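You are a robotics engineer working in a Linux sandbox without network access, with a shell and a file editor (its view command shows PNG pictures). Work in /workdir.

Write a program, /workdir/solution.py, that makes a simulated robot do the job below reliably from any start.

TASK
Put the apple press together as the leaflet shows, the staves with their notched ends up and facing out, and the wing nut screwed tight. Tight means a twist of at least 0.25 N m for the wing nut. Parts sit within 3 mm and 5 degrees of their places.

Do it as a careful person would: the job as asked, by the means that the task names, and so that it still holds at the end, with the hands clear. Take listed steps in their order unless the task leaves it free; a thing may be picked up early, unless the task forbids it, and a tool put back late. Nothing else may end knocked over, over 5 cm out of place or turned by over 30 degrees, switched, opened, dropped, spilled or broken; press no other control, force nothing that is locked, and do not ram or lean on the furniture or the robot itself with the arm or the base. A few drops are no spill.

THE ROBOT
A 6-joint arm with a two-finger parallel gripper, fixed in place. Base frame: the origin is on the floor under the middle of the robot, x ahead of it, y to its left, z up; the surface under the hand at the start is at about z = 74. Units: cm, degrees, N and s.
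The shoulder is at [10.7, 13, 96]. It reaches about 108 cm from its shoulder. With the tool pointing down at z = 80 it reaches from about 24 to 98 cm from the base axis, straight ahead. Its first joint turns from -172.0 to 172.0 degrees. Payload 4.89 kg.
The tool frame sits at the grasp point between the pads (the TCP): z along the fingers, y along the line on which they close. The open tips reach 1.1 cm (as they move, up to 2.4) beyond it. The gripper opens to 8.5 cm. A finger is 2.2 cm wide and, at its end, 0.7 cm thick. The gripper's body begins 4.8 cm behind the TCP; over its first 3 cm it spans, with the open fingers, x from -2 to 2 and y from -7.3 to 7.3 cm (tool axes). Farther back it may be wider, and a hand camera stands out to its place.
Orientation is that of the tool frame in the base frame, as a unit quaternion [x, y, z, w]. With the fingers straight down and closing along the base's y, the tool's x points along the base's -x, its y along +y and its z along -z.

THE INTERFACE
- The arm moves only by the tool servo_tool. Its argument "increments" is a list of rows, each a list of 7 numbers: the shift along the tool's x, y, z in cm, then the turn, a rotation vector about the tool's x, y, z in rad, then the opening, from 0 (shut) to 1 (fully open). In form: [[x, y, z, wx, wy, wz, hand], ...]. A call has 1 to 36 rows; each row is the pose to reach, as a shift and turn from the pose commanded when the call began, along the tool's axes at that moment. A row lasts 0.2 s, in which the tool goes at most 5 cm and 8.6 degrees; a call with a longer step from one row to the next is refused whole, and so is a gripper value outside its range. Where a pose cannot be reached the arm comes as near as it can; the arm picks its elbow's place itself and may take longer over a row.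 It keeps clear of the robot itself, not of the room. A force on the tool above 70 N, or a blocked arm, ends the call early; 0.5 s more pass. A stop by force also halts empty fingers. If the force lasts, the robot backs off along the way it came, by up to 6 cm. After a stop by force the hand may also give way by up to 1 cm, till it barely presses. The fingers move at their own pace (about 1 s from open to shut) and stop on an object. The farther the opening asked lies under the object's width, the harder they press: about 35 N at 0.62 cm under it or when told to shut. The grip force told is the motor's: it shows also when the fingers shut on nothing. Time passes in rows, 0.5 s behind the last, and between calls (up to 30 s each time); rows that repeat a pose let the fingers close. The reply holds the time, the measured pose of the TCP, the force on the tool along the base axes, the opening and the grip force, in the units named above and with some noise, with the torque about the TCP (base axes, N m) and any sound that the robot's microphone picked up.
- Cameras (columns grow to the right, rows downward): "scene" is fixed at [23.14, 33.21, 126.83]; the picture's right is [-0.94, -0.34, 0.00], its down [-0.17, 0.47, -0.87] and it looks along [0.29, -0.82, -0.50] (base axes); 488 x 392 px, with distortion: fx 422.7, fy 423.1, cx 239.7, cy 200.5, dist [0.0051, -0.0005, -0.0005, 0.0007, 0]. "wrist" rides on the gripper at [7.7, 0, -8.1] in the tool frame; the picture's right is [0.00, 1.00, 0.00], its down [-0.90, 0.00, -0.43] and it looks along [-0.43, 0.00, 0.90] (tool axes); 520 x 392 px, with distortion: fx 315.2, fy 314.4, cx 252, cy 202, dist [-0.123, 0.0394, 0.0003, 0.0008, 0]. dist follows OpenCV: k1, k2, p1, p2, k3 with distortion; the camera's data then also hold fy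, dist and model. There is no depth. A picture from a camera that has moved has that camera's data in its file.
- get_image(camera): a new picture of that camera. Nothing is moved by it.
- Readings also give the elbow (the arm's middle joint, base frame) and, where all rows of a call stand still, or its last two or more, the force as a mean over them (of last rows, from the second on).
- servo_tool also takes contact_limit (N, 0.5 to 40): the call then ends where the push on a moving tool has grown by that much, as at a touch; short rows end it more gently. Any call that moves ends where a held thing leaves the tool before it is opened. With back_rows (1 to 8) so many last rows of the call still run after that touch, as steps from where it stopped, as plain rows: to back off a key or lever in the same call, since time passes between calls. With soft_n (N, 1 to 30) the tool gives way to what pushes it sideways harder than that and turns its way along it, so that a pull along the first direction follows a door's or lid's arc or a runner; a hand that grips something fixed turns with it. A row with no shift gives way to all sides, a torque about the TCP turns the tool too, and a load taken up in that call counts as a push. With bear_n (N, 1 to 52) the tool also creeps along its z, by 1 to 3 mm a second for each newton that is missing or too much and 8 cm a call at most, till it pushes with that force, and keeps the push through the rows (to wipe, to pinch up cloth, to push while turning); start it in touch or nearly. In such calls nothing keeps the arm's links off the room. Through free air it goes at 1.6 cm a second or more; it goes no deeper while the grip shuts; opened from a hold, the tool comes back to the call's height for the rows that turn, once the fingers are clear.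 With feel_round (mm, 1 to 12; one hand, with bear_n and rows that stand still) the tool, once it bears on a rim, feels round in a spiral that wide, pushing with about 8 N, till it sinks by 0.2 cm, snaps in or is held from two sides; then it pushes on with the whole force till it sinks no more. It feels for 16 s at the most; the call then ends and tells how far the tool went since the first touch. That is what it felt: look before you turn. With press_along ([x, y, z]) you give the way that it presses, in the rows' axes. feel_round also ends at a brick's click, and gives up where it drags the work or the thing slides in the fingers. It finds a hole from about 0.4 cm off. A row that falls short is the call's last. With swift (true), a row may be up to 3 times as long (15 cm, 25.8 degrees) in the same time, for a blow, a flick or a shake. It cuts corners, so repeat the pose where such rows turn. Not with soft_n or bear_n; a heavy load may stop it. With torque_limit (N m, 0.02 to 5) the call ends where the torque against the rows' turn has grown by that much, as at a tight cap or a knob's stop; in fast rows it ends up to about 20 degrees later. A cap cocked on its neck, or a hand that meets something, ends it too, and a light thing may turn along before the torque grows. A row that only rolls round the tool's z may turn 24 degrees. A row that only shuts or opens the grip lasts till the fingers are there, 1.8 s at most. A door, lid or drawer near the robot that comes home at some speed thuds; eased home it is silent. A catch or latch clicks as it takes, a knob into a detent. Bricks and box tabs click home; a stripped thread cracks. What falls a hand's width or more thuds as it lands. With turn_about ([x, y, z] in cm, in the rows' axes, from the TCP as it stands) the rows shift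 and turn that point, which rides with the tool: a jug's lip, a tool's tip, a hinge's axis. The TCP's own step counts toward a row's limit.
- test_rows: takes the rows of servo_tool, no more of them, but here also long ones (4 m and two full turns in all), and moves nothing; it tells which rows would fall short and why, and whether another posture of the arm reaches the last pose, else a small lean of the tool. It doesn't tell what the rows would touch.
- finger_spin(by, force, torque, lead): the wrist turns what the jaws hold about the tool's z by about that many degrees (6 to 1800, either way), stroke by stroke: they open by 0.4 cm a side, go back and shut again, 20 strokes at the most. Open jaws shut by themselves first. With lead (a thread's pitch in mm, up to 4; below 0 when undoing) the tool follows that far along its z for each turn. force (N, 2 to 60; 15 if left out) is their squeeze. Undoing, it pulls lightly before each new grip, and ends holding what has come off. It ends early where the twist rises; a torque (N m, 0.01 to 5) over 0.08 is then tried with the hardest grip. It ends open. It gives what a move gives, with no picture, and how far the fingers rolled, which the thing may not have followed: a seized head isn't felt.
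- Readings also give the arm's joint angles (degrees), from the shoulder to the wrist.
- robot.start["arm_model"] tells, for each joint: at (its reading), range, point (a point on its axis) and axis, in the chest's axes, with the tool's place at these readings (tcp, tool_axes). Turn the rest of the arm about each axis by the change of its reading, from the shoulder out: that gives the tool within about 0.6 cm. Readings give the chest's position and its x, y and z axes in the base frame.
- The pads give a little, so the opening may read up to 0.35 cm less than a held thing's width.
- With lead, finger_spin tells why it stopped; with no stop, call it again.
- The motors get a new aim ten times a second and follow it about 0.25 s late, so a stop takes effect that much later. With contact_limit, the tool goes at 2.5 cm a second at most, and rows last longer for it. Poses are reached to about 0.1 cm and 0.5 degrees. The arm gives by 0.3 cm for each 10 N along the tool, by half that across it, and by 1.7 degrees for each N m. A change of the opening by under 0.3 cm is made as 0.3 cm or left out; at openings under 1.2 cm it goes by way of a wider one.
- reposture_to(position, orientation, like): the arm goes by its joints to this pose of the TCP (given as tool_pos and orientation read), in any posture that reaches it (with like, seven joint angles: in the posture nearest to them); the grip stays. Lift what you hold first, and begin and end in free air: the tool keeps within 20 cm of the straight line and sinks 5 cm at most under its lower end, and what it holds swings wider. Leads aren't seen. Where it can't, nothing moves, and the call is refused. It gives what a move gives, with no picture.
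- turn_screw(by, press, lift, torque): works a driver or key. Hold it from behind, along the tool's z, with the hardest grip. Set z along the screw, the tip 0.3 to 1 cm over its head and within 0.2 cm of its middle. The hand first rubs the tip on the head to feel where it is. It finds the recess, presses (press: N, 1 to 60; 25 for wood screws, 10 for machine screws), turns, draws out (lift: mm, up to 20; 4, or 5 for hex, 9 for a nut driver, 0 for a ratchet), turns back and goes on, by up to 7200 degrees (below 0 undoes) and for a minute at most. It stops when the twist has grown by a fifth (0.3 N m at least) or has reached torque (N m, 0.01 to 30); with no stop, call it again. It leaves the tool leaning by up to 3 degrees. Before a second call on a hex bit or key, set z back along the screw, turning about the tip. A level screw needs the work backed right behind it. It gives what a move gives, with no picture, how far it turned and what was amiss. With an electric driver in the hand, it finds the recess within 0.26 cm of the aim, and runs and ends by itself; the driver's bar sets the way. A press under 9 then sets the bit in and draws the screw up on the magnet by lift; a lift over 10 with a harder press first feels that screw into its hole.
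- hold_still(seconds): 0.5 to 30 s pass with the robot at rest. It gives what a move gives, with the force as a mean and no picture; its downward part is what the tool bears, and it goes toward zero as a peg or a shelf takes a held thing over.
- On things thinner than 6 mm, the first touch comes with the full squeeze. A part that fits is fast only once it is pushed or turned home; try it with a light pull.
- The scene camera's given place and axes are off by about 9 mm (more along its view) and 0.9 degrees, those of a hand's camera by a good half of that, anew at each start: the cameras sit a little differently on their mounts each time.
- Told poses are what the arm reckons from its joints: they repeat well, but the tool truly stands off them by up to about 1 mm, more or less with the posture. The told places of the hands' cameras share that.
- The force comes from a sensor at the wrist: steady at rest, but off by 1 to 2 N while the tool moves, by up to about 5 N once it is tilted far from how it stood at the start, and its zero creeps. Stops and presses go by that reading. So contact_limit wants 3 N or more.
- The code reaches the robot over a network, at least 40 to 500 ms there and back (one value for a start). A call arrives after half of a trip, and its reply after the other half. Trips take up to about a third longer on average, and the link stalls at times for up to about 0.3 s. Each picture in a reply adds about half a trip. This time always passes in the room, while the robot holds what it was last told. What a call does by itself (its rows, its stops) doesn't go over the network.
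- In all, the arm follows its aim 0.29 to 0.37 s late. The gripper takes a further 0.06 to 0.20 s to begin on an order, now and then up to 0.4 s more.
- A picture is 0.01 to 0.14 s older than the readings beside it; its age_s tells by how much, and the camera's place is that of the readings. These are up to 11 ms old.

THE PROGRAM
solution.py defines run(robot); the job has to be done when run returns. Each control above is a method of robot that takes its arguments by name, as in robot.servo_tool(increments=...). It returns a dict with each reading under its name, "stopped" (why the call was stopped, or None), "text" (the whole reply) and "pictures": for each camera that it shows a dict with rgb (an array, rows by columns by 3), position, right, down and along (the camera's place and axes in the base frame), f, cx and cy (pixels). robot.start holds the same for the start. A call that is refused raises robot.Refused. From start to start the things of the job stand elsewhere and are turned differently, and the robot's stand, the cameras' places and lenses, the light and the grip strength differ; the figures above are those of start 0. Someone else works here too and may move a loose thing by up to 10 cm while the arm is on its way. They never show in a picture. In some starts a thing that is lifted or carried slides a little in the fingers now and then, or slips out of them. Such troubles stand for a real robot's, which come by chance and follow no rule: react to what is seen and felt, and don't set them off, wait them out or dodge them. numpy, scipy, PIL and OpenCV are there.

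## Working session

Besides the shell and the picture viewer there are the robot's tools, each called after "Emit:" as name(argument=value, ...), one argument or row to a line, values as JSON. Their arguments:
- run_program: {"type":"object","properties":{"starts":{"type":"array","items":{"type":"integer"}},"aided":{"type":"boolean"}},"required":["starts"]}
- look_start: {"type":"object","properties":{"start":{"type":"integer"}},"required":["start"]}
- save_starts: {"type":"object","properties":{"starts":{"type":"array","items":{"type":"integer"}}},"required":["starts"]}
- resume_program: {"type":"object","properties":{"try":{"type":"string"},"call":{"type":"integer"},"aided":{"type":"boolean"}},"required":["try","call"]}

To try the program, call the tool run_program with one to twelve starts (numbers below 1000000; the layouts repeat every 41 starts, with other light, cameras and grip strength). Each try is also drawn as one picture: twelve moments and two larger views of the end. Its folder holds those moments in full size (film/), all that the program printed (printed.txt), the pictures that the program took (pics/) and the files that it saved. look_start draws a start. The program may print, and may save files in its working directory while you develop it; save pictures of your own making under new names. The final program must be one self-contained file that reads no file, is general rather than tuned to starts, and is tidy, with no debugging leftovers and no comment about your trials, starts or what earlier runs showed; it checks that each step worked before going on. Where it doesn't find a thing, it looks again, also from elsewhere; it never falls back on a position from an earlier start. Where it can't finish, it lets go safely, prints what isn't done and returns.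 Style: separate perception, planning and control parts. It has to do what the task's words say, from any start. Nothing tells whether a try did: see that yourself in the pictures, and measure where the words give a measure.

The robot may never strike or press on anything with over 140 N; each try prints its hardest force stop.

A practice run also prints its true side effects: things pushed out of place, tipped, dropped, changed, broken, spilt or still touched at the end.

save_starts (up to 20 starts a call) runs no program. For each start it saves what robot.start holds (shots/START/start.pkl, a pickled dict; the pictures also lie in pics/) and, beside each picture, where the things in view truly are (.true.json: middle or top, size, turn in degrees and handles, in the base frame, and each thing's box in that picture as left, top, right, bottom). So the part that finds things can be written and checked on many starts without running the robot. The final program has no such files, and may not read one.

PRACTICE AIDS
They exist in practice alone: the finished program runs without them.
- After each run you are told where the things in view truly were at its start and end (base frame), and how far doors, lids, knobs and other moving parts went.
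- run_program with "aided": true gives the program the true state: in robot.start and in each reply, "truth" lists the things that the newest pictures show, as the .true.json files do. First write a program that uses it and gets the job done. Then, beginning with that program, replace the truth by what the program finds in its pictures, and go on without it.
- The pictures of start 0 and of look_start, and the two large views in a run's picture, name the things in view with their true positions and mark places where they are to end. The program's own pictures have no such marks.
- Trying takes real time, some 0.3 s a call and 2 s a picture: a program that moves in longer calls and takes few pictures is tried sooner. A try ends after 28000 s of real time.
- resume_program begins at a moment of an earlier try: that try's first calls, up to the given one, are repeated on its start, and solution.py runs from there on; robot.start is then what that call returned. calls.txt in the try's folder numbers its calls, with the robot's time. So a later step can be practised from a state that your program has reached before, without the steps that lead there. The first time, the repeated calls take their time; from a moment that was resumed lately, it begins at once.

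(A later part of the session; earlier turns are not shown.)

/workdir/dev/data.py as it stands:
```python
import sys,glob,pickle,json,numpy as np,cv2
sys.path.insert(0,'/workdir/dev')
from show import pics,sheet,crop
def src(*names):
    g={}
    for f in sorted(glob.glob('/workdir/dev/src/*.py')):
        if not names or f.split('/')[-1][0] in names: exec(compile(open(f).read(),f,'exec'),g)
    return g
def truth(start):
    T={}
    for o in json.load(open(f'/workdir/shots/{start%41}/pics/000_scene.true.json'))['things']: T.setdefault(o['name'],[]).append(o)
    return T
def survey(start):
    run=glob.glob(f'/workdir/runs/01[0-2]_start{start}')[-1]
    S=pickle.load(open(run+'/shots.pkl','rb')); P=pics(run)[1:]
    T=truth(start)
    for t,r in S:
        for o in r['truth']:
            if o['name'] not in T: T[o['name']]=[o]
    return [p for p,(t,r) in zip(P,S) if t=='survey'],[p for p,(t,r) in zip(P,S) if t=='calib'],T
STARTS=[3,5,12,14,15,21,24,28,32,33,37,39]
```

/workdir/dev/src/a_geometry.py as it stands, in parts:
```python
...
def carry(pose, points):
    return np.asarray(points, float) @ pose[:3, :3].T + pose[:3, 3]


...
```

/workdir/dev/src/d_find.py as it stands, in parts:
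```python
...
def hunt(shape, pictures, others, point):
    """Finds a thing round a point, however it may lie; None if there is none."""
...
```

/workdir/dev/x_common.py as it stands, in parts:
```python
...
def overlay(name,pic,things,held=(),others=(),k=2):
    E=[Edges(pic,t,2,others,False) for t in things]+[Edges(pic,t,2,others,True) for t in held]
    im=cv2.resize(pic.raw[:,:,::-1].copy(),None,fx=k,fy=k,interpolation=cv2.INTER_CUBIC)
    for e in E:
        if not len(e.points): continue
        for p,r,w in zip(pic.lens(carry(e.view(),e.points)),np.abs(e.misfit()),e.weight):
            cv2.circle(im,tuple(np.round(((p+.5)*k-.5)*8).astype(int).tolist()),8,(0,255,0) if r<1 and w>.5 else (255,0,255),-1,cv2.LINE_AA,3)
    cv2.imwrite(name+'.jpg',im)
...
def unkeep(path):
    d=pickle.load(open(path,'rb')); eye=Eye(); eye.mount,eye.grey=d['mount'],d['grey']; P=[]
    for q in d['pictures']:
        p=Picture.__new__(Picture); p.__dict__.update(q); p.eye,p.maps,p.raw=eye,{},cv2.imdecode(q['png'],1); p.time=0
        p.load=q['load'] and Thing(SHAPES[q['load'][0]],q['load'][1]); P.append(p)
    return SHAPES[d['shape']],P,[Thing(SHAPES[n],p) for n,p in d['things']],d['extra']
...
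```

Emit:
run_program(
  starts=[13,14,15,16,17,18,19,20],
  aided=true,
)

```text
start 13: the program ran to its end; ended at 749 s after 413 calls; force stops 0; side effects: none; picture: runs/025_start13/film.png
truly, at the start (base frame, cm): press base middle [44.7, -62.6, 84.0], turned -53.0 degrees; oak stave middle [74.0, -26.0, 79.5], turned -108.0 degrees; oak stave middle [50.7, -36.7, 79.5], turned -162.0 degrees; oak stave middle [82.0, -44.0, 79.5], turned -110.0 degrees; oak stave middle [26.4, -58.0, 79.5], turned 20.0 degrees; oak stave middle [61.6, -30.4, 79.5], turned 163.0 degrees; oak stave middle [48.8, -44.3, 79.5], turned -145.0 degrees; oak stave middle [78.1, -52.9, 79.5], turned 50.0 degrees; oak stave middle [53.2, -27.1, 79.5], turned 130.0 degrees; steel strainer middle [36.8, -83.6, 75.2], turned 8.0 degrees; iron hoop middle [14.6, -70.7, 74.9], turned 125.0 degrees; beech follower middle [23.1, -90.9, 78.6], turned 67.0 degrees; pressing block middle [39.3, -44.6, 75.2], turned -138.0 degrees; brass collar middle [38.6, -35.3, 74.6], turned 108.0 degrees; wing nut middle [62.7, -20.7, 75.2], turned 28.0 degrees; stave holder middle [62.2, -45.2, 75.3], turned -135.0 degrees
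truly, at the end (base frame, cm): press base middle [44.7, -62.6, 84.0], turned -53.0 degrees; oak stave middle [50.5, -58.2, 82.5], turned 128.0 degrees; oak stave middle [42.0, -57.0, 82.5], turned -143.0 degrees; oak stave middle [39.6, -61.1, 82.5], turned -98.0 degrees; oak stave middle [44.8, -67.9, 82.5], turned -8.0 degrees; oak stave middle [51.7, -62.7, 82.5], turned 83.0 degrees; oak stave middle [49.3, -66.7, 82.5], turned 38.0 degrees; oak stave middle [40.8, -65.6, 82.5], turned -53.0 degrees; oak stave middle [46.5, -55.8, 82.5], turned 172.0 degrees; iron hoop middle [45.7, -61.8, 86.5], turned -52.0 degrees; beech follower middle [45.6, -61.9, 84.0], turned -174.0 degrees; pressing block middle [45.7, -61.9, 89.8], turned 127.0 degrees; brass collar middle [45.6, -61.8, 91.6], turned 59.0 degrees; wing nut middle [45.6, -61.9, 93.9], turned 163.0 degrees
76.7  [-2.5, 1.2, 4.4] 5.56 
   turn 180 [-0.1  -0.05 -0.1 ] [0.01, 0.06, 0.07] t 686.6  [-2.5, 1.4, 5.3] 5.56 
   turn 180 [-0.14 -0.03 -0.09] [-0.06, -0.04, 0.06] t 696.5  [-3.6, 1.8, 1.5] 5.56 
   turn 180 [-0.17 -0.06 -0.11] [-0.1, 0.05, 0.08] t 705.9  [-2.7, 2.7, 3.6] 5.56 
   turn 180 [-0.19 -0.06 -0.11] [0.09, 0.06, 0.07] t 716.0  [-0.8, 1.0, 3.8] 5.56 
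   turn 180 [-0.09 -0.03 -0.11] [0.16, 0.09, 0.09] t 725.8  [-0.3, 1.3, 4.2] 5.56 
   turn 124 [-0.08 -0.04 -0.13] [-0.05, 0.09, -0.37] t 735.3 stopped in row 9: the torque grew by the amount asked; the commanded pose is now the measured one [0.4, 0.6, -0.5] 5.56 
   twist [-0.07, -0.02, 0.43]
   tight after 2174.2300579836697
    support hoop 0.90 of 358
    support follower 0.93 of 44
    support block 0.71 of 157
    support collar 0.36 of 74
    support wing nut 0.91 of 107
The press is put together and its wing nut is tight.

start 14: the program ran to its end; ended at 776 s after 440 calls; force stops 0; side effects: none; picture: runs/025_start14/film.png
truly, at the start (base frame, cm): press base middle [42.2, 61.5, 84.0], turned -4.0 degrees; oak stave middle [16.7, 44.2, 79.5], turned -16.0 degrees; oak stave middle [26.1, 54.4, 79.5], turned 170.0 degrees; oak stave middle [1.6, 75.3, 79.5], turned -91.0 degrees; oak stave middle [21.4, 41.0, 79.5], turned 84.0 degrees; oak stave middle [35.4, 45.3, 79.5], turned 46.0 degrees; oak stave middle [18.5, 75.2, 79.5], turned -59.0 degrees; oak stave middle [14.7, 49.8, 79.5], turned -70.0 degrees; oak stave middle [4.3, 48.6, 79.5], turned 67.0 degrees; steel strainer middle [65.0, 73.3, 75.2], turned -29.0 degrees; iron hoop middle [68.1, 45.7, 74.9], turned 126.0 degrees; beech follower middle [80.6, 69.2, 78.6], turned -175.0 degrees; pressing block middle [47.5, 77.5, 75.2], turned 175.0 degrees; brass collar middle [41.7, 44.3, 74.6], turned -143.0 degrees; wing nut middle [-5.9, 59.0, 75.2], turned 134.0 degrees
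truly, at the end (base frame, cm): press base middle [42.2, 61.5, 84.0], turned -4.0 degrees; oak stave middle [36.2, 63.1, 82.5], turned -94.0 degrees; oak stave middle [46.2, 58.1, 82.5], turned 40.0 degrees; oak stave middle [42.7, 68.7, 82.5], turned 176.0 degrees; oak stave middle [38.3, 67.3, 82.5], turned -139.0 degrees; oak stave middle [46.9, 66.6, 82.5], turned 131.0 degrees; oak stave middle [37.7, 58.7, 82.5], turned -49.0 degrees; oak stave middle [48.3, 62.2, 82.5], turned 85.0 degrees; oak stave middle [41.8, 56.6, 82.5], turned -4.0 degrees; steel strainer middle [42.3, 62.8, 78.2], turned 11.0 degrees; iron hoop middle [42.3, 62.6, 86.5], turned 176.0 degrees; beech follower middle [42.3, 62.7, 84.0], turned -96.0 degrees; pressing block middle [42.2, 62.6, 89.8], turned -4.0 degrees; brass collar middle [42.2, 62.7, 91.6], turned 61.0 degrees; wing nut middle [42.3, 62.7, 93.9], turned -78.0 degrees
0  [-0.1, -0.6, 3.4] 5.56 
   turn 180 [ 0.05 -0.06 -0.11] [-0.05, 0.08, 0.05] t 716.9  [0.0, -0.9, 2.5] 5.56 
   turn 180 [ 0.04 -0.06 -0.1 ] [0.09, -0.01, 0.05] t 725.8  [0.6, -3.2, 4.0] 5.56 
   turn 180 [ 0.12 -0.11 -0.09] [-0.08, 0.1, 0.05] t 735.5  [-0.2, -3.6, 4.8] 5.56 
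   turn 180 [ 0.17 -0.15 -0.08] [0.08, 0.01, 0.04] t 744.7  [0.9, -3.9, 3.4] 5.56 
   turn 180 [ 0.15 -0.18 -0.08] [-0.14, 0.14, 0.05] t 754.0  [0.9, -3.9, 4.0] 5.56 
   turn 125 [ 0.02 -0.04 -0.12] [0.12, -0.29, -0.35] t 762.7 stopped in row 9: the torque grew by the amount asked; the commanded pose is now the measured one [-1.9, -0.6, -0.9] 5.56 
   twist [0.22, 0.02, 0.46]
   tight after 2174.5917662229044
    support hoop 0.86 of 384
    support follower 0.97 of 45
    support block 0.67 of 150
    support collar 0.37 of 76
    support wing nut 0.88 of 111
The press is put together and its wing nut is tight.

start 15: the program ran to its end; ended at 1121 s after 502 calls; force stops 0; side effects: none; picture: runs/025_start15/film.png
truly, at the start (base frame, cm): press base middle [64.9, 1.9, 84.0], turned -46.0 degrees; oak stave middle [56.9, 11.4, 79.5], turned 55.0 degrees; oak stave middle [64.5, 22.3, 79.5], turned 56.0 degrees; oak stave middle [40.5, 9.8, 79.5], turned -15.0 degrees; oak stave middle [31.6, 19.1, 79.5], turned 100.0 degrees; oak stave middle [34.7, 12.4, 79.5], turned 6.0 degrees; oak stave middle [31.3, 38.3, 79.5], turned 100.0 degrees; oak stave middle [21.7, 15.4, 79.5], turned -37.0 degrees; oak stave middle [35.8, 32.5, 79.5], turned -69.0 degrees; steel strainer middle [84.2, -1.5, 75.2], turned -46.0 degrees; iron hoop middle [79.1, -28.1, 74.9], turned -56.0 degrees; beech follower middle [94.4, -18.5, 78.6], turned -40.0 degrees; pressing block middle [50.5, -10.4, 75.2], turned 57.0 degrees; brass collar middle [47.1, 7.6, 74.6], turned 95.0 degrees; wing nut middle [58.2, 29.3, 75.2], turned 57.0 degrees
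truly, at the end (base frame, cm): press base middle [64.9, 1.9, 84.0], turned -46.0 degrees; oak stave middle [70.1, 6.9, 82.5], turned 134.0 degrees; oak stave middle [70.0, -1.7, 82.5], turned 44.0 degrees; oak stave middle [65.6, -3.4, 82.5], turned -1.0 degrees; oak stave middle [61.4, -1.6, 82.5], turned -46.0 degrees; oak stave middle [59.6, 2.8, 82.5], turned -91.0 degrees; oak stave middle [71.8, 2.6, 82.5], turned 90.0 degrees; oak stave middle [65.8, 8.7, 82.5], turned 179.0 degrees; oak stave middle [61.5, 7.0, 82.5], turned -136.0 degrees; iron hoop middle [65.7, 2.6, 86.5], turned 134.0 degrees; beech follower middle [65.7, 2.7, 84.0], turned -1.0 degrees; pressing block middle [65.6, 2.6, 89.8], turned 134.0 degrees; brass collar middle [65.7, 2.7, 91.6], turned 172.0 degrees; wing nut middle [65.7, 2.7, 93.9], turned -138.0 degrees
  [-1.3, -3.5, 3.6] 5.56 
   turn 180 [-0.05 -0.2  -0.08] [0.2, 0.2, 0.05] t 1048.4  [-1.7, -3.4, 3.2] 5.56 
   turn 180 [-0.05 -0.2  -0.1 ] [0.21, 0.21, 0.05] t 1059.5  [-3.1, -4.0, 4.8] 5.56 
   turn 180 [-0.05 -0.09 -0.1 ] [0.14, 0.26, 0.06] t 1070.1  [1.1, -1.3, 3.3] 5.56 
   turn 180 [-0.03 -0.12 -0.09] [0.19, 0.08, 0.06] t 1081.6  [-0.3, -1.7, 2.9] 5.59 
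   turn 180 [-0.04 -0.07 -0.1 ] [0.13, 0.12, 0.07] t 1092.5  [-1.6, -3.6, 3.3] 5.59 
   turn 122 [ 0.01 -0.14 -0.12] [0.18, 0.14, -0.32] t 1103.1 stopped in row 9: the torque grew by the amount asked; the commanded pose is now the measured one [0.8, -0.8, -0.1] 5.56 
   twist [0.11, 0.18, 0.43]
   tight after 2173.630335624773
    support hoop 0.90 of 377
    support follower 0.79 of 47
    support block 0.73 of 148
    support collar 0.46 of 44
    support wing nut 0.92 of 102
The press is put together and its wing nut is tight.

start 16: the program ran to its end; ended at 858 s after 501 calls; force stops 0; side effects: none; picture: runs/025_start16/film.png
truly, at the start (base frame, cm): press base middle [46.2, 46.2, 84.0], turned -45.0 degrees; oak stave middle [26.2, 57.2, 79.5], turned -78.0 degrees; oak stave middle [40.7, 73.9, 79.5], turned 117.0 degrees; oak stave middle [20.1, 82.2, 79.5], turned 82.0 degrees; oak stave middle [21.7, 65.1, 79.5], turned 143.0 degrees; oak stave middle [46.0, 63.4, 79.5], turned -162.0 degrees; oak stave middle [34.1, 76.8, 79.5], turned -24.0 degrees; oak stave middle [62.2, 53.2, 79.5], turned -40.0 degrees; oak stave middle [15.6, 57.2, 79.5], turned -140.0 degrees; steel strainer middle [66.9, 42.3, 75.2], turned 47.0 degrees; iron hoop middle [63.7, 18.2, 74.9], turned -22.0 degrees; beech follower middle [78.2, 33.7, 78.6], turned -166.0 degrees; pressing block middle [32.3, 51.3, 75.2], turned -134.0 degrees; brass collar middle [22.2, 50.8, 74.6], turned -122.0 degrees; wing nut middle [7.1, 59.4, 75.2], turned -109.0 degrees
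truly, at the end (base frame, cm): press base middle [46.2, 46.2, 84.0], turned -45.0 degrees; oak stave middle [42.7, 42.7, 82.5], turned -45.0 degrees; oak stave middle [49.1, 67.1, 74.7], turned -83.0 degrees; oak stave middle [53.1, 47.0, 82.5], turned 90.0 degrees; oak stave middle [47.0, 41.0, 82.5], turned 0.0 degrees; oak stave middle [47.0, 53.1, 82.5], turned 180.0 degrees; oak stave middle [42.7, 51.3, 82.5], turned -135.0 degrees; oak stave middle [40.9, 47.0, 82.5], turned -90.0 degrees; oak stave middle [51.3, 42.7, 82.5], turned 45.0 degrees; steel strainer middle [47.1, 47.1, 78.2], turned 60.0 degrees; iron hoop middle [63.7, 18.2, 74.9], turned -22.0 degrees; beech follower middle [78.2, 33.7, 78.6], turned -166.0 degrees; pressing block middle [32.3, 51.3, 75.2], turned -134.0 degrees; brass collar middle [22.2, 50.8, 74.6], turned -122.0 degrees; wing nut middle [6.9, 59.3, 75.2], turned -108.0 degrees

    support block 0.99 of 231
    support stave 0.80 of 336
stave [49.13 67.28 75.25] cost inf True lean 101
Setback: found no way to move the stave
   at [ 38.51  50.64 101.74] t 775.2  [1.4, -0.3, 1.2] 8.48 
    support block 0.99 of 229
    support stave 0.80 of 336
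stave [49.13 67.28 75.25] cost inf True lean 101
Setback: found no way to move the stave
   at [ 38.46  50.64 101.68] t 798.5  [2.0, 0.1, 1.0] 8.48 
    support block 0.99 of 230
    support stave 0.78 of 336
stave [49.13 67.28 75.25] cost inf True lean 101
Setback: found no way to move the stave
   at [ 38.47  50.58 101.69] t 821.9  [0.9, -0.1, 0.8] 8.48 
    support block 0.99 of 230
    support stave 0.79 of 336
stave [49.13 67.28 75.25] cost inf True lean 101
Setback: found no way to move the stave
   at [ 38.46  50.59 101.68] t 845.4  [0.9, 0.1, 0.2] 8.48 
Not mounted: stave, hoop, follower, block, collar, wing nut

start 17: the program ran to its end; ended at 740 s after 440 calls; force stops 0; side effects: none; picture: runs/025_start17/film.png
truly, at the start (base frame, cm): press base middle [60.0, -28.6, 84.0], turned -97.0 degrees; oak stave middle [79.4, 2.6, 79.5], turned 64.0 degrees; oak stave middle [47.1, 4.2, 79.5], turned 27.0 degrees; oak stave middle [58.9, 13.1, 79.5], turned -148.0 degrees; oak stave middle [74.5, -6.8, 79.5], turned 69.0 degrees; oak stave middle [70.3, 14.5, 79.5], turned 20.0 degrees; oak stave middle [76.1, -19.1, 79.5], turned -19.0 degrees; oak stave middle [53.9, 3.0, 79.5], turned 30.0 degrees; oak stave middle [43.7, -19.3, 79.5], turned 164.0 degrees; steel strainer middle [67.0, -51.1, 75.2], turned -75.0 degrees; iron hoop middle [47.3, -54.4, 74.9], turned 27.0 degrees; beech follower middle [69.3, -68.8, 78.6], turned -158.0 degrees; pressing block middle [41.9, -27.0, 75.2], turned 171.0 degrees; brass collar middle [52.3, -7.3, 74.6], turned 117.0 degrees; wing nut middle [82.0, -5.2, 75.2], turned 179.0 degrees
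truly, at the end (base frame, cm): press base middle [60.0, -28.6, 84.0], turned -97.0 degrees; oak stave middle [60.3, -34.7, 82.5], turned -8.0 degrees; oak stave middle [65.9, -25.0, 82.5], turned 128.0 degrees; oak stave middle [61.9, -22.7, 82.5], turned 172.0 degrees; oak stave middle [57.4, -23.9, 82.5], turned -142.0 degrees; oak stave middle [56.3, -32.4, 82.5], turned -52.0 degrees; oak stave middle [67.1, -29.5, 82.5], turned 83.0 degrees; oak stave middle [64.8, -33.5, 82.5], turned 38.0 degrees; oak stave middle [55.1, -27.9, 82.5], turned -97.0 degrees; steel strainer middle [61.0, -28.7, 78.2], turned 127.0 degrees; iron hoop middle [61.0, -28.7, 86.5], turned -97.0 degrees; beech follower middle [61.0, -28.7, 84.0], turned -84.0 degrees; pressing block middle [61.0, -28.6, 89.8], turned -97.0 degrees; brass collar middle [61.0, -28.7, 91.6], turned -104.0 degrees; wing nut middle [61.1, -28.7, 93.9], turned 125.0 degrees
8, 0.19, 0.05] t 680.5  [-2.3, -1.6, 4.9] 5.58 
   turn 180 [-0.06 -0.09 -0.1 ] [-0.07, -0.02, 0.04] t 689.4  [-2.1, -1.1, 2.0] 5.58 
   turn 180 [-0.11 -0.09 -0.1 ] [-0.02, 0.04, 0.05] t 698.0  [-3.5, 0.2, 3.9] 5.58 
   turn 180 [-0.04 -0.04 -0.1 ] [0.01, 0.03, 0.04] t 706.9  [-3.2, -0.8, 4.4] 5.58 
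   turn 180 [-0.1  -0.08 -0.07] [-0.25, -0.07, 0.03] t 715.9  [0.9, -0.3, 3.3] 5.61 
   turn 179 [-0.07 -0.03 -0.07] [-0.12, -0.13, -0.23] t 724.6 stopped in row 10: the torque grew by the amount asked; the commanded pose is now the measured one [2.9, -1.8, -0.2] 5.61 
   twist [0.04, 0.14, 0.32]
   twist [-0.01, 0.03, 0.37]
   twist [-0.29, -0.15, 0.49]
   tight after 2230.267908243707
    support hoop 0.79 of 379
    support follower 0.89 of 45
    support block 0.61 of 147
    support collar 0.44 of 41
    support wing nut 0.93 of 102
The press is put together and its wing nut is tight.

start 18: the program ran to its end; ended at 777 s after 441 calls; force stops 0; side effects: none; picture: runs/025_start18/film.png
truly, at the start (base frame, cm): press base middle [69.0, -36.1, 84.0], turned 94.0 degrees; oak stave middle [49.1, 10.4, 79.5], turned -168.0 degrees; oak stave middle [58.2, 6.1, 79.5], turned -168.0 degrees; oak stave middle [39.5, -33.1, 79.5], turned 106.0 degrees; oak stave middle [54.1, -32.4, 79.5], turned 41.0 degrees; oak stave middle [79.0, -12.2, 79.5], turned 95.0 degrees; oak stave middle [57.4, -8.6, 79.5], turned -111.0 degrees; oak stave middle [49.1, -9.3, 79.5], turned -179.0 degrees; oak stave middle [43.5, -4.5, 79.5], turned 92.0 degrees; steel strainer middle [69.1, -55.0, 75.2], turned -73.0 degrees; iron hoop middle [48.1, -69.4, 74.9], turned 101.0 degrees; beech follower middle [77.1, -69.9, 78.6], turned -7.0 degrees; pressing block middle [50.4, -50.6, 75.2], turned 104.0 degrees; brass collar middle [48.5, 0.3, 74.6], turned -28.0 degrees; wing nut middle [76.7, -1.7, 75.2], turned 78.0 degrees; stave holder middle [66.0, -8.0, 75.3], turned -90.0 degrees
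truly, at the end (base frame, cm): press base middle [69.0, -36.1, 84.0], turned 94.0 degrees; oak stave middle [71.8, -31.5, 82.5], turned 139.0 degrees; oak stave middle [73.9, -35.7, 82.5], turned 94.0 degrees; oak stave middle [63.3, -32.1, 82.5], turned -131.0 degrees; oak stave middle [61.8, -36.5, 82.5], turned -87.0 degrees; oak stave middle [72.4, -40.1, 82.5], turned 49.0 degrees; oak stave middle [67.4, -30.1, 82.5], turned -176.0 degrees; oak stave middle [63.9, -40.7, 82.5], turned -41.0 degrees; oak stave middle [68.3, -42.2, 82.5], turned 4.0 degrees; iron hoop middle [67.9, -36.2, 86.5], turned -86.0 degrees; beech follower middle [67.8, -36.1, 84.0], turned -25.0 degrees; pressing block middle [67.9, -36.1, 89.8], turned -86.0 degrees; brass collar middle [67.8, -36.1, 91.6], turned -83.0 degrees; wing nut middle [67.9, -36.1, 93.9], turned -171.0 degrees
708.0  [-3.9, 0.6, 4.7] 5.57 
   turn 180 [-0.08 -0.09 -0.08] [0.01, 0.07, 0.04] t 717.0  [-3.7, 1.0, 3.8] 5.57 
   turn 180 [-0.13 -0.1  -0.09] [0.06, 0.06, 0.04] t 726.0  [-4.5, 0.7, 3.8] 5.57 
   turn 180 [-0.09 -0.1  -0.08] [-0.1, -0.04, 0.03] t 735.9  [-3.5, -1.8, 2.1] 5.57 
   turn 180 [-0.11 -0.13 -0.11] [-0.11, 0.19, 0.05] t 745.3  [-4.0, 1.4, 4.3] 5.57 
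   turn 180 [-0.1  -0.13 -0.11] [0.08, 0.06, 0.04] t 754.9  [-3.7, 0.7, 5.5] 5.57 
   turn 124 [-0.06 -0.21 -0.09] [-0.03, 0.06, -0.41] t 763.7 stopped in row 9: the torque grew by the amount asked; the commanded pose is now the measured one [0.6, 1.0, -0.1] 5.57 
   twist [0.03, 0.13, 0.51]
   tight after 2174.4072656030403
    support hoop 0.84 of 372
    support follower 0.95 of 43
    support block 0.66 of 150
    support collar 0.33 of 73
    support wing nut 0.90 of 110
The press is put together and its wing nut is tight.

start 19: the program ran to its end; ended at 828 s after 411 calls; force stops 0; side effects: none; picture: runs/025_start19/film.png
truly, at the start (base frame, cm): press base middle [55.3, -30.0, 84.0], turned -90.0 degrees; oak stave middle [46.0, 5.6, 79.5], turned -30.0 degrees; oak stave middle [81.1, -7.7, 79.5], turned -48.0 degrees; oak stave middle [71.2, -23.8, 79.5], turned -22.0 degrees; oak stave middle [56.4, 13.0, 79.5], turned -24.0 degrees; oak stave middle [39.6, 1.9, 79.5], turned -79.0 degrees; oak stave middle [77.6, 2.6, 79.5], turned -51.0 degrees; oak stave middle [70.6, -17.7, 79.5], turned -118.0 degrees; oak stave middle [57.0, -17.2, 79.5], turned 35.0 degrees; steel strainer middle [61.5, -47.7, 75.2], turned 79.0 degrees; iron hoop middle [41.2, -55.1, 74.9], turned 85.0 degrees; beech follower middle [66.0, -68.4, 78.6], turned 10.0 degrees; pressing block middle [39.8, -17.9, 75.2], turned -105.0 degrees; brass collar middle [49.0, -4.1, 74.6], turned -96.0 degrees; wing nut middle [48.3, -13.2, 75.2], turned 15.0 degrees; stave holder middle [61.0, -3.0, 75.3], turned -90.0 degrees
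truly, at the end (base frame, cm): press base middle [55.3, -30.0, 84.0], turned -90.0 degrees; oak stave middle [56.5, -23.9, 82.5], turned -180.0 degrees; oak stave middle [52.2, -25.7, 82.5], turned -135.0 degrees; oak stave middle [62.6, -30.0, 82.5], turned 90.0 degrees; oak stave middle [50.4, -30.0, 82.5], turned -90.0 degrees; oak stave middle [60.8, -25.7, 82.5], turned 135.0 degrees; oak stave middle [60.8, -34.3, 82.5], turned 45.0 degrees; oak stave middle [52.2, -34.3, 82.5], turned -46.0 degrees; oak stave middle [42.5, -22.9, 74.7], turned 146.0 degrees; steel strainer middle [56.6, -30.0, 78.2], turned 90.0 degrees; iron hoop middle [41.2, -55.1, 74.9], turned 85.0 degrees; beech follower middle [66.0, -68.4, 78.6], turned 10.0 degrees; pressing block middle [39.5, -17.7, 75.2], turned -107.0 degrees; brass collar middle [49.0, -4.1, 74.6], turned -96.0 degrees; wing nut middle [48.3, -13.2, 75.2], turned 15.0 degrees
ve 0.82 of 334
    support block 0.95 of 246
stave [ 42.65 -23.01  75.35] cost inf True lean 76
Setback: found no way to move the stave
   at [ 40.77 -20.67 100.3 ] t 756.0  [0.3, 0.0, 0.7] 8.53 
  base again [ 56.52 -30.04] 179.931454020554
    support collar 1.00 of 86
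    support wing nut 0.99 of 217
    support stave 0.81 of 334
    support block 0.93 of 243
stave [ 42.65 -23.01  75.35] cost inf True lean 76
Setback: found no way to move the stave
   at [ 40.77 -20.62 100.28] t 783.4  [0.2, 0.1, 0.9] 8.53 
  base again [ 56.52 -30.03] 179.95657988882516
    support collar 1.00 of 86
    support wing nut 0.99 of 217
    support stave 0.81 of 332
    support block 0.94 of 245
stave [ 42.65 -23.01  75.35] cost inf True lean 76
Setback: found no way to move the stave
   at [ 40.77 -20.62 100.27] t 811.4  [0.4, -0.2, 0.5] 8.53 
Not mounted: stave, hoop, follower, block, collar, wing nut

start 20: the program ran to its end; ended at 725 s after 405 calls; force stops 0; side effects: none; picture: runs/025_start20/film.png
truly, at the start (base frame, cm): press base middle [67.5, 10.2, 84.0], turned -49.0 degrees; oak stave middle [39.8, 16.2, 79.5], turned -56.0 degrees; oak stave middle [47.5, 26.7, 79.5], turned 26.0 degrees; oak stave middle [30.3, 27.7, 79.5], turned 66.0 degrees; oak stave middle [78.3, 27.5, 79.5], turned 152.0 degrees; oak stave middle [53.2, 18.8, 79.5], turned 81.0 degrees; oak stave middle [69.3, 31.1, 79.5], turned 50.0 degrees; oak stave middle [35.1, 24.5, 79.5], turned -118.0 degrees; oak stave middle [86.5, 16.7, 79.5], turned -99.0 degrees; steel strainer middle [90.0, 5.5, 75.2], turned 9.0 degrees; iron hoop middle [82.6, -19.0, 74.9], turned -42.0 degrees; beech follower middle [99.4, -6.3, 78.6], turned -40.0 degrees; pressing block middle [46.4, 11.3, 75.2], turned 57.0 degrees; brass collar middle [43.3, 22.8, 74.6], turned 145.0 degrees; wing nut middle [40.3, 31.4, 75.2], turned 117.0 degrees; stave holder middle [52.3, 33.9, 75.3], turned -45.0 degrees
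truly, at the end (base frame, cm): press base middle [67.5, 10.1, 84.0], turned -49.0 degrees; oak stave middle [62.3, 11.3, 82.5], turned -94.0 degrees; oak stave middle [67.9, 4.8, 82.5], turned -4.0 degrees; oak stave middle [73.0, 14.9, 82.5], turned 131.0 degrees; oak stave middle [68.8, 17.0, 82.5], turned 176.0 degrees; oak stave middle [72.3, 6.3, 82.5], turned 40.0 degrees; oak stave middle [74.4, 10.4, 82.5], turned 86.0 degrees; oak stave middle [63.7, 7.0, 82.5], turned -50.0 degrees; oak stave middle [64.4, 15.5, 82.5], turned -139.0 degrees; steel strainer middle [68.3, 10.8, 78.2], turned -154.0 degrees; iron hoop middle [68.4, 10.9, 86.5], turned -49.0 degrees; beech follower middle [68.4, 10.9, 84.0], turned 49.0 degrees; pressing block middle [68.4, 10.9, 89.8], turned 131.0 degrees; brass collar middle [68.4, 10.9, 91.6], turned -21.0 degrees; wing nut middle [68.4, 10.9, 93.9], turned -136.0 degrees
-0.1 ] [-0.06, -0.13, 0.05] t 662.9  [0.4, 3.6, 2.9] 5.59 
   turn 180 [ 0.01  0.16 -0.1 ] [-0.14, 0.03, 0.04] t 672.0  [0.9, 4.1, 3.2] 5.59 
   turn 180 [ 0.06  0.29 -0.07] [-0.04, 0.11, 0.03] t 680.9  [4.8, 1.5, 3.6] 5.59 
   turn 180 [ 0.04  0.22 -0.08] [-0.13, -0.05, 0.05] t 690.5  [2.2, 2.7, 2.8] 5.59 
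   turn 180 [ 0.04  0.15 -0.07] [-0.04, 0.01, 0.05] t 699.9  [2.4, 2.7, 2.9] 5.59 
   turn 119 [-0.03  0.17 -0.06] [0.28, -0.36, -0.26] t 708.7 stopped in row 9: the torque grew by the amount asked; the commanded pose is now the measured one [-1.4, 0.6, 1.7] 5.56 
   twist [-0.3, 0.1, 0.37]
   twist [-0.18, 0.11, 0.41]
   twist [0.16, -0.4, 0.47]
   tight after 2171.2771817308044
    support hoop 0.77 of 374
    support follower 0.83 of 47
    support block 0.55 of 154
    support collar 0.30 of 69
    support wing nut 0.88 of 110
The press is put together and its wing nut is tight.
```

```bash
cd /workdir/dev; python3 rep.py 025 16 | cut -c1-200 | head -60; python3 rep.py 025 19 | cut -c1-200 | head -60; ls ../runs/025_start16 ../runs/025_start16/pics | head -80
```

```text
== 025_start16

strainer2.0/38 c.00 c.98
   >> Setback: the strainer slipped out of the fingers
   
   >> base again [47.   47.05] -134.93412317162958
    s.97 s.94 s.99 s.94
   >> hunt strainer 0.99 [66.65 42.24 75.06] lean 0
   
strainer2.0/38 c.00 c.00 h(1.00 .11 .85) b.89/2! seat0:0.03 s.95
stave   0.5/40 c.89 c.61 h(.80 .48 .64) b.91/4 b.70/4! seat0:0.03 s.69
stave   0.5/40 c.89 c.88 h(.89 .50 .75) b.80/5 b.77/2! seat0:0.02 s.83
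stave   0.5/40 c.91 c.90 h(.75 .42 .58) b.85/7 b.79/3! seat0:-0.01 s.84
stave   0.5/40 c.86 c.86 h(.90 .53 .76) b.75/5 b.73/4! seat0:0.01 s.83
stave   1.7/24 c.84 c.87 h(.42 .29 .33) b.82/3 b.70/4!! seat0:0.03 s.58
stave   1.7/24 c.88 c.89
   >> Setback: the stave slipped out of the fingers
    s.98 s.99 s.98 s.93
   >> hunt stave 0.77 [49.13 67.28 75.  ] lean 90
   
stave   1.7/24 c.81 c.74
   >> Setback: the stave slipped out of the fingers
    s.94 s.00 s.95 s.97
   >> hunt stave 0.80 [11.78 61.27 74.99] lean 90
   
   >> hunt stave 0.92 [11.77 61.29 74.66] lean 90
   
stave   1.7/24 c.87 c.82 h(.64 .40 .63) b.78/8 b.76/1!! seat0:0.03 s.64
stave   H7.5/25 s.96 c.00 s.95 c.00 h(.65 .31 .50)!
stave   1.7/24 c.87 c.95 h(.62 .39 .49) b.82/3 b.82/4!! seat0:0.04 s.61
stave   inf/101
   >> Setback: found no way to move the stave
    s.98 s.78
stave   inf/101
   >> Setback: found no way to move the stave
    s.98 s.79
stave   inf/101
   >> Setback: found no way to move the stave
    s.98 s.78
stave   inf/101
   >> Setback: found no way to move the stave
    s.99 s.79
stave   inf/101
   >> Setback: found no way to move the stave
    s.99 s.77
stave   inf/101
   >> Setback: found no way to move the stave
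    s.98 s.79
stave   inf/101
   >> Setback: found no way to move the stave
    s.98 s.76
stave   inf/101
   >> Setback: found no way to move the stave
    s.99 s.80
stave   inf/101
   >> Setback: found no way to move the stave
    s.99 s.80
stave   inf/101
   >> Setback: found no way to move the stave
    s.99 s.78
== 025_start19

strainer2.0/38 c.00 c.98 h(.92 .07 .79) b.84/2! seat0:-0.04 s.92
stave   0.5/40 c.94 c.93
   >> Setback: the stave slipped out of the fingers
   
   >> base again [ 56.54 -30.03] 179.9890369634409
    s.42 s.00 s.98 s.98 s.95 s.95 s.89
   >> hunt stave 0.73 [ 42.44 -22.91  75.16] lean 86
   
   >> hunt stave 0.67 [ 42.65 -23.01  75.43] lean 90
   
   >> hunt block 0.94 [ 39.56 -17.75  75.19] lean 0
   
stave   0.5/40 c.94 c.94 h(.66 .28 .52) b.79/4 b.58/2! seat0:0.02 s.39
stave   0.5/40 c.94 c.92 h(.87 .57 .72) b.77/1 b.63/4!!! seat0:0.00 s.82
stave   0.6/40 c.97 c.92 h(.49 .72 .78) SLID[-0.05, -0.38, -0.66, -1.84, 0.23, -0.11] b.72/7 b.74/4! seat0:0.04 s.83
stave   0.6/40 c.94 c.94 h(.92 .58 .77) b.75/4 b.79/4! seat0:-0.00 s.79
stave   1.7/24 c.84 c.76 h(.51 .27 .33) b.81/4 b.72/2! seat0:-0.01 s.64
stave   1.7/24 c.93 c.92 h(.71 .67 .59) b.69/5 b.74/5!! seat0:-0.00 s.59
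stave   2.5/24 c.94 c.83 h(.60 .42 .49) b.78/4 b.78/4! seat0:-0.02 s.68
stave   inf/76
   >> Setback: found no way to move the stave
   
   >> base again [ 56.53 -30.04] 179.91321016311133
    s.00 s.99 s.81 s.96
stave   inf/76
   >> Setback: found no way to move the stave
   
   >> base again [ 56.52 -30.04] -179.98635457080695
    s.00 s.99 s.82 s.96
stave   inf/76
   >> Setback: found no way to move the stave
   
   >> base again [ 56.52 -30.03] 179.98728398270984
    s.00 s.98 s.83 s.96
stave   inf/76
   >> Setback: found no way to move the stave
   
   >> base again [ 56.53 -30.05] 179.984775756974
    s.00 s.99 s.83 s.96
stave   inf/76
   >> Setback: found no way to move the stave
   
   >> base again [ 56.53 -30.04] 179.9407897228316
    s.00 s.99 s.83 s.96
stave   inf/76
   >> Setback: found no way to move the stave
   
   >> base again [ 56.52 -30.07] 179.85725213641504
    s.00 s.98 s.82 s.95
stave   inf/76
   >> Setback: found no way to move the stave
   
   >> base again [ 56.52 -30.05] 179.94059227263241
    s.00 s.99 s.82 s.95
stave   inf/76
   >> Setback: found no way to move the stave
   
   >> base again [ 56.51 -30.05] 179.9476944502761
../runs/025_start16:
0139_base.jpg
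0139_held.jpg
0156_left.jpg
0180_base.jpg
0180_held.jpg
0183_base.jpg
0193_left.jpg
0217_base.jpg
0217_held.jpg
0220_base.jpg
0229_left.jpg
0251_base.jpg
0251_held.jpg
0253_base.jpg
0264_left.jpg
0283_base.jpg
0283_held.jpg
0285_base.jpg
0295_left.jpg
0320_base.jpg
0320_held.jpg
0323_base.jpg
0333_left.jpg
0502_base.jpg
0502_held.jpg
0505_base.jpg
0515_left.jpg
0540_held.jpg
0575_base.jpg
0575_held.jpg
0578_base.jpg
0588_left.jpg
calls.txt
film
film.png
held_0139_2.pkl
held_0180_3.pkl
held_0217_4.pkl
held_0251_5.pkl
held_0283_6.pkl
held_0320_7.pkl
held_0502_12.pkl
held_0540_13.pkl
held_0575_14.pkl
hunt_0117_1.pkl
hunt_0374_8.pkl
hunt_0399_9.pkl
hunt_0452_10.pkl
hunt_0477_11.pkl
pics
printed.txt
solution.py
state_102.pkl
state_123.pkl
state_144.pkl
state_164.pkl
state_186.pkl
state_299.pkl
state_340.pkl
state_37.pkl
state_81.pkl

../runs/025_start16/pics:
000_scene.json
000_scene.png
000_wrist.json
000_wrist.png
004_wrist.json
004_wrist.png
008_wrist.json
008_wrist.png
011_wrist.json
011_wrist.png
015_wrist.json
015_wrist.png
018_wrist.json
018_wrist.png
022_wrist.json
022_wrist.png
```

View /workdir/runs/025_start16/film.png

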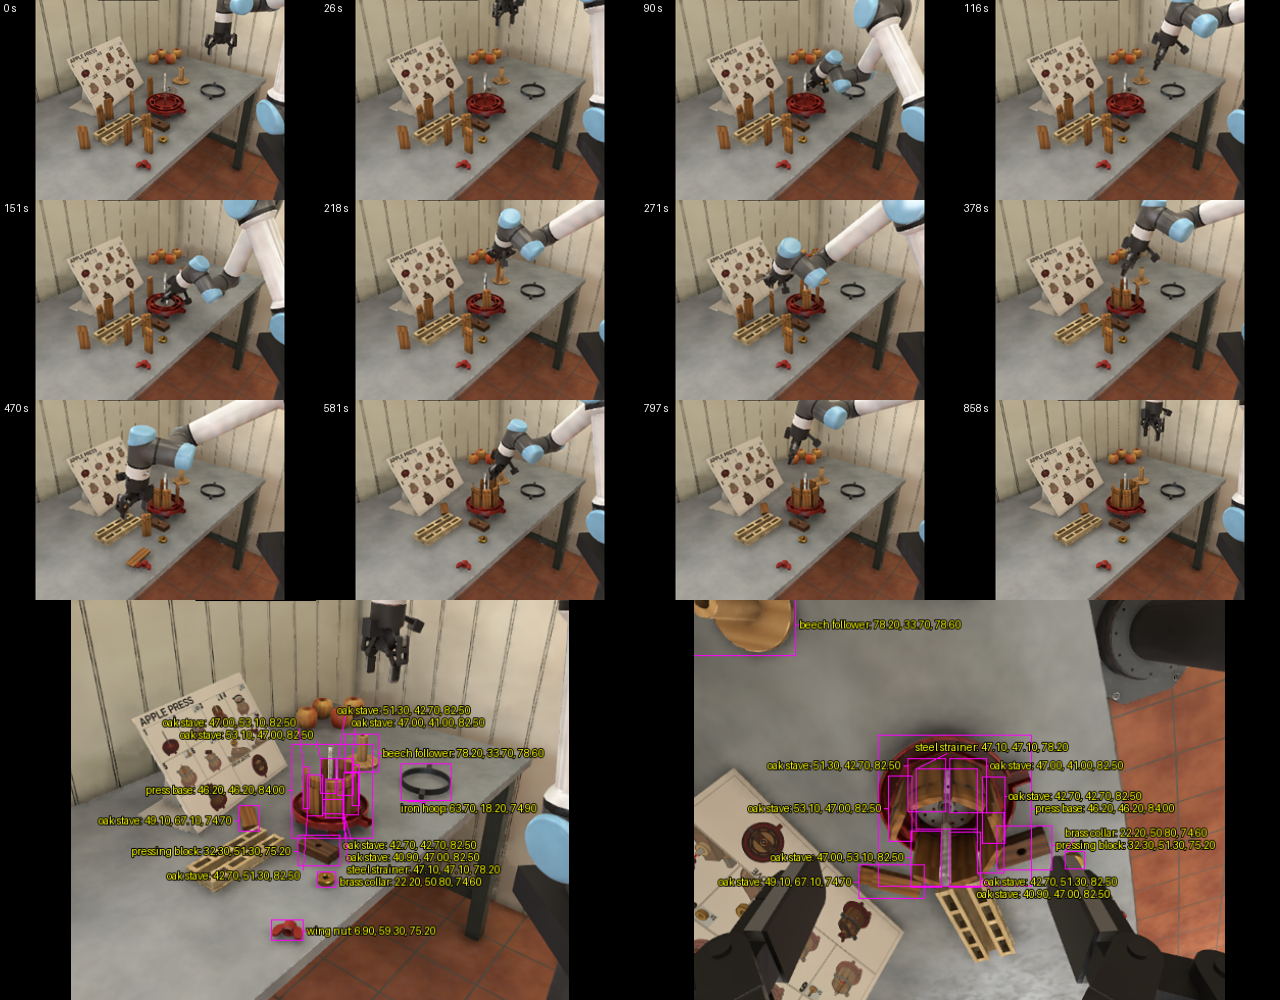

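```bash
cd /workdir/dev; cat off.py; cat > t18.py <<'E'
import sys
exec(open('off.py').read())
f=sys.argv[1]
shape,P,things,pt=unkeep(f)
part=hunt(shape,P,things,pt)
print(part.pose, part.askew and 'askew', carry(part.pose,shape.corners)[:,2].min())
ims=[]
for i,p in enumerate(P):
    overlay('/workdir/v/tmp',p,[part]+[t for t in things if np.linalg.norm(t.middle-part.middle)<30],others=things,k=1); ims.append(cv2.imread('/workdir/v/tmp.jpg'))
while len(ims)%2: ims.append(ims[0]*0)
cv2.imwrite('/workdir/v/'+sys.argv[2]+'.png',np.vstack([np.hstack(ims[i:i+2]) for i in range(0,len(ims),2)]))
E
python3 t18.py ../runs/025_start16/hunt_0399_9.pkl a; ls ../runs/025_start19/*.pkl; python3 t18.py $(ls ../runs/025_start19/hunt_*.pkl | sed -n 2p) b
```

```text
from data import *
g=src(); exec(open("/workdir/dev/x_common.py").read(),g); globals().update(g)
class Fake:
    start={'orientation':[0,1,0,0],'tool_pos':[58,-5,106],'opening':8.5}
def offline(path):
    job=Job(Fake()); load_state(job,'/workdir/runs/'+path); return job
../runs/025_start19/held_0102_1.pkl
../runs/025_start19/held_0238_5.pkl
../runs/025_start19/held_0277_6.pkl
../runs/025_start19/held_0327_7.pkl
../runs/025_start19/held_0368_8.pkl
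../runs/025_start19/held_0405_9.pkl
../runs/025_start19/held_0443_10.pkl
../runs/025_start19/held_0489_11.pkl
../runs/025_start19/hunt_0177_2.pkl
../runs/025_start19/hunt_0206_3.pkl
../runs/025_start19/hunt_0206_4.pkl
../runs/025_start19/state_116.pkl
../runs/025_start19/state_138.pkl
../runs/025_start19/state_163.pkl
../runs/025_start19/state_183.pkl
../runs/025_start19/state_203.pkl
../runs/025_start19/state_225.pkl
../runs/025_start19/state_250.pkl
../runs/025_start19/state_37.pkl
../runs/025_start19/state_56.pkl
  hunt stave 0.67 [ 42.65 -23.01  75.43] lean 90
[[  0.31   0.77   0.56  39.55]
 [ -0.21  -0.52   0.83 -27.55]
 [  0.93  -0.37  -0.    75.35]
 [  0.     0.     0.     1.  ]] askew 74.0Traceback (most recent call last):
  File "/workdir/dev/t18.py", line 6, in <module>
    print(part.pose, part.askew and 'askew', carry(part.pose,shape.corners)[:,2].min())
          ^^^^^^^^^
AttributeError: 'NoneType' object has no attribute 'pose'
```

```bash
cd /workdir/dev; python3 t18.py ../runs/025_start16/hunt_0374_8.pkl a; grep -n -A12 "slipped" ../runs/025_start16/printed.txt | sed -n 14,50p
```

```text
  hunt stave 0.77 [49.13 67.28 75.  ] lean 90
[[-0.04  0.11  0.99 43.67]
 [ 0.3  -0.95  0.12 66.64]
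 [ 0.95  0.3   0.   75.24]
 [ 0.    0.    0.    1.  ]] askew 74.0
--
103:Setback: the stave slipped out of the fingers
104-   at [ 41.79  66.46 106.16] t 351.3 stopped in row 13: the held thing left the tool; the commanded pose is now the measured one [0.7, -0.5, 0.6] 0.0 
105-    support block 0.98 of 300
106-    support collar 0.99 of 104
107-    support stave 0.98 of 216
108-    support stave 0.93 of 350
109-  hunt stave 0.77 [49.13 67.28 75.  ] lean 90
110-stave [15.59 57.27 79.5 ] cost 1.7 True lean 24
111-  confirm 0.81 [ 0.02 -0.01 -0.   -0.   -0.    0.18]
112-  confirm 0.74 [-0.04 -0.03 -0.   -0.   -0.    0.17]
113-   shut t 419.7  [0.3, 0.6, -0.6] 1.0 
114:Setback: the stave slipped out of the fingers
115-   at [16.02 57.45 88.07] t 421.2 stopped in row 3: the held thing left the tool; the commanded pose is now the measured one [0.4, -0.2, -0.9] 0.0 
116-    support block 0.94 of 280
117-    support collar 1.00 of 120
118-    support wing nut 0.95 of 217
119-    support stave 0.97 of 346
120-  hunt stave 0.80 [11.78 61.27 74.99] lean 90
121-  hunt stave 0.92 [11.77 61.29 74.66] lean 90
122-stave [26.14 57.31 79.5 ] cost 1.7 True lean 24
123-  confirm 0.87 [-0.    0.01 -0.   -0.    0.    0.1 ]
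124-  confirm 0.82 [ 0.    0.01 -0.   -0.    0.01 -0.04]
125-   shut t 498.0  [0.3, 0.5, -0.1] 1.0 
126-  held 0.64 0.40 0.63 [0. 0. 0. 0. 0. 0.]
```

View /workdir/v/b.png

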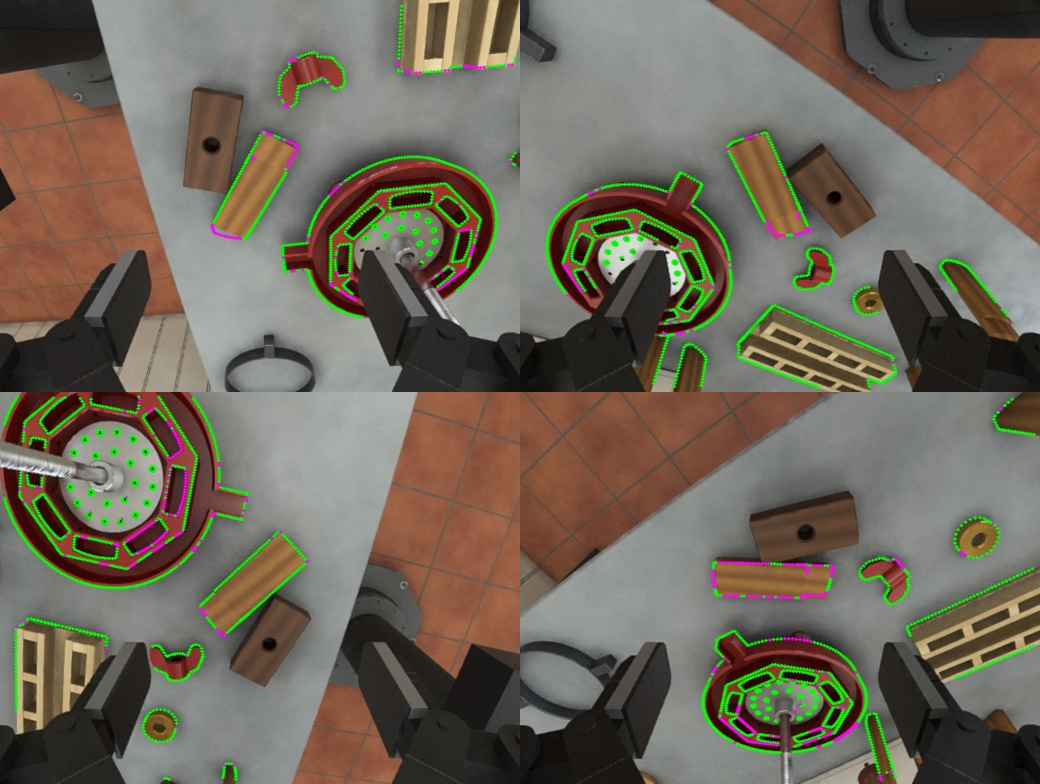

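View /workdir/v/a.png

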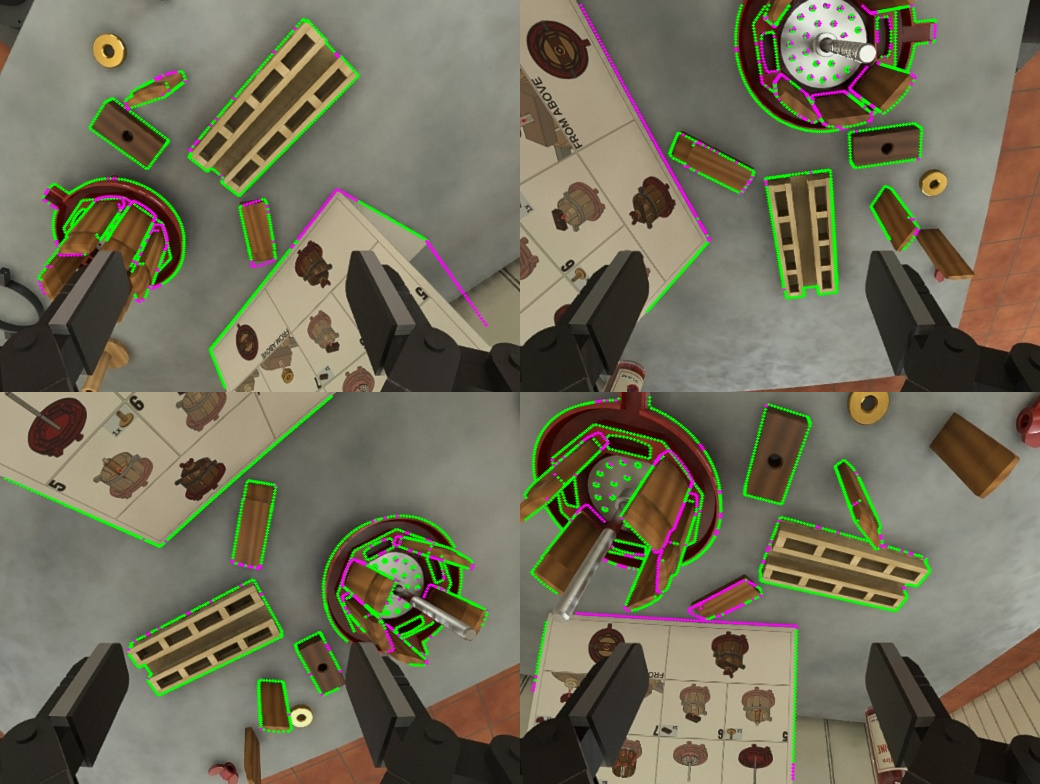

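```bash
cd /workdir
python3 - <<'E'
import glob,re
for d in sorted(glob.glob('runs/02[2-5]_*')):
    L=open(d+'/printed.txt').read().splitlines()
    for i,l in enumerate(L):
        if 'slipped out' in l:
            j=max(k for k in range(i) if ' cost ' in L[k]); s=max(k for k in range(i) if 'shut t' in L[k])
            h=[x for x in L[i:i+25] if 'hunt' in x][:2]
            print(d[5:],L[j][:40],'|',L[s].split()[2],L[i+1][3:48],'|',h[-1][7:] if h else '')
E
```

```text
023_start3 stave [30.82 -4.17 79.5 ] cost 3.5 True  | 377.2 at [30.63 -4.63 88.18] t 378.6  [1.1, 0.9, -0 | stave 0.95 [30.15 -3.91 79.46] lean 0
023_start3 stave [30.34 -3.96 79.5 ] cost 3.5 True  | 428.7 at [30.2  -4.42 88.04] t 430.1 stopped in row | stave 0.95 [30.15 -3.91 79.46] lean 0
024_start5 strainer [ 38.39 -80.36  75.15] cost 2.0 | 107.3 at [ 38.04 -79.85  94.98] t 111.3 stopped in  | strainer 1.00 [ 38.4  -80.66  75.1 ] lean 0
024_start5 hoop [ 24.41 -68.71  74.86] cost 1.7 Tru | 592.3 at [ 29.81 -62.    79.27] t 594.3 stopped in  | hoop 0.84 [ 24.36 -68.73  74.84] lean 1
024_start8 stave [65.02 -0.97 79.5 ] cost 1.4 True  | 280.8 at [ 64.43  -0.97 110.57] t 284.1 stopped in  | stave 0.69 [63.34  6.88 75.04] lean 90
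024_start8 follower [ 53.31 -76.51  78.55] cost 1.2 | 626.0 at [ 53.29 -76.01 103.72] t 629.4 stopped in  | follower 0.96 [ 53.24 -76.56  78.55] lean 0
025_start16 strainer [66.87 42.35 75.15] cost 2.0 Tr | 91.7 at [ 61.45  43.7  102.15] t 95.7 stopped in r | strainer 0.99 [66.65 42.24 75.06] lean 0
025_start16 stave [40.68 73.95 79.5 ] cost 1.7 True  | 346.6 at [ 41.79  66.46 106.16] t 351.3 stopped in  | stave 0.80 [11.78 61.27 74.99] lean 90
025_start16 stave [15.59 57.27 79.5 ] cost 1.7 True  | 419.7 at [16.02 57.45 88.07] t 421.2 stopped in row | stave 0.92 [11.77 61.29 74.66] lean 90
025_start19 stave [ 57.05 -17.28  79.5 ] cost 0.5 Tr | 143.4 at [ 52.59 -23.21  96.9 ] t 152.3 stopped in  | stave 0.67 [ 42.65 -23.01  75.43] lean 90
```

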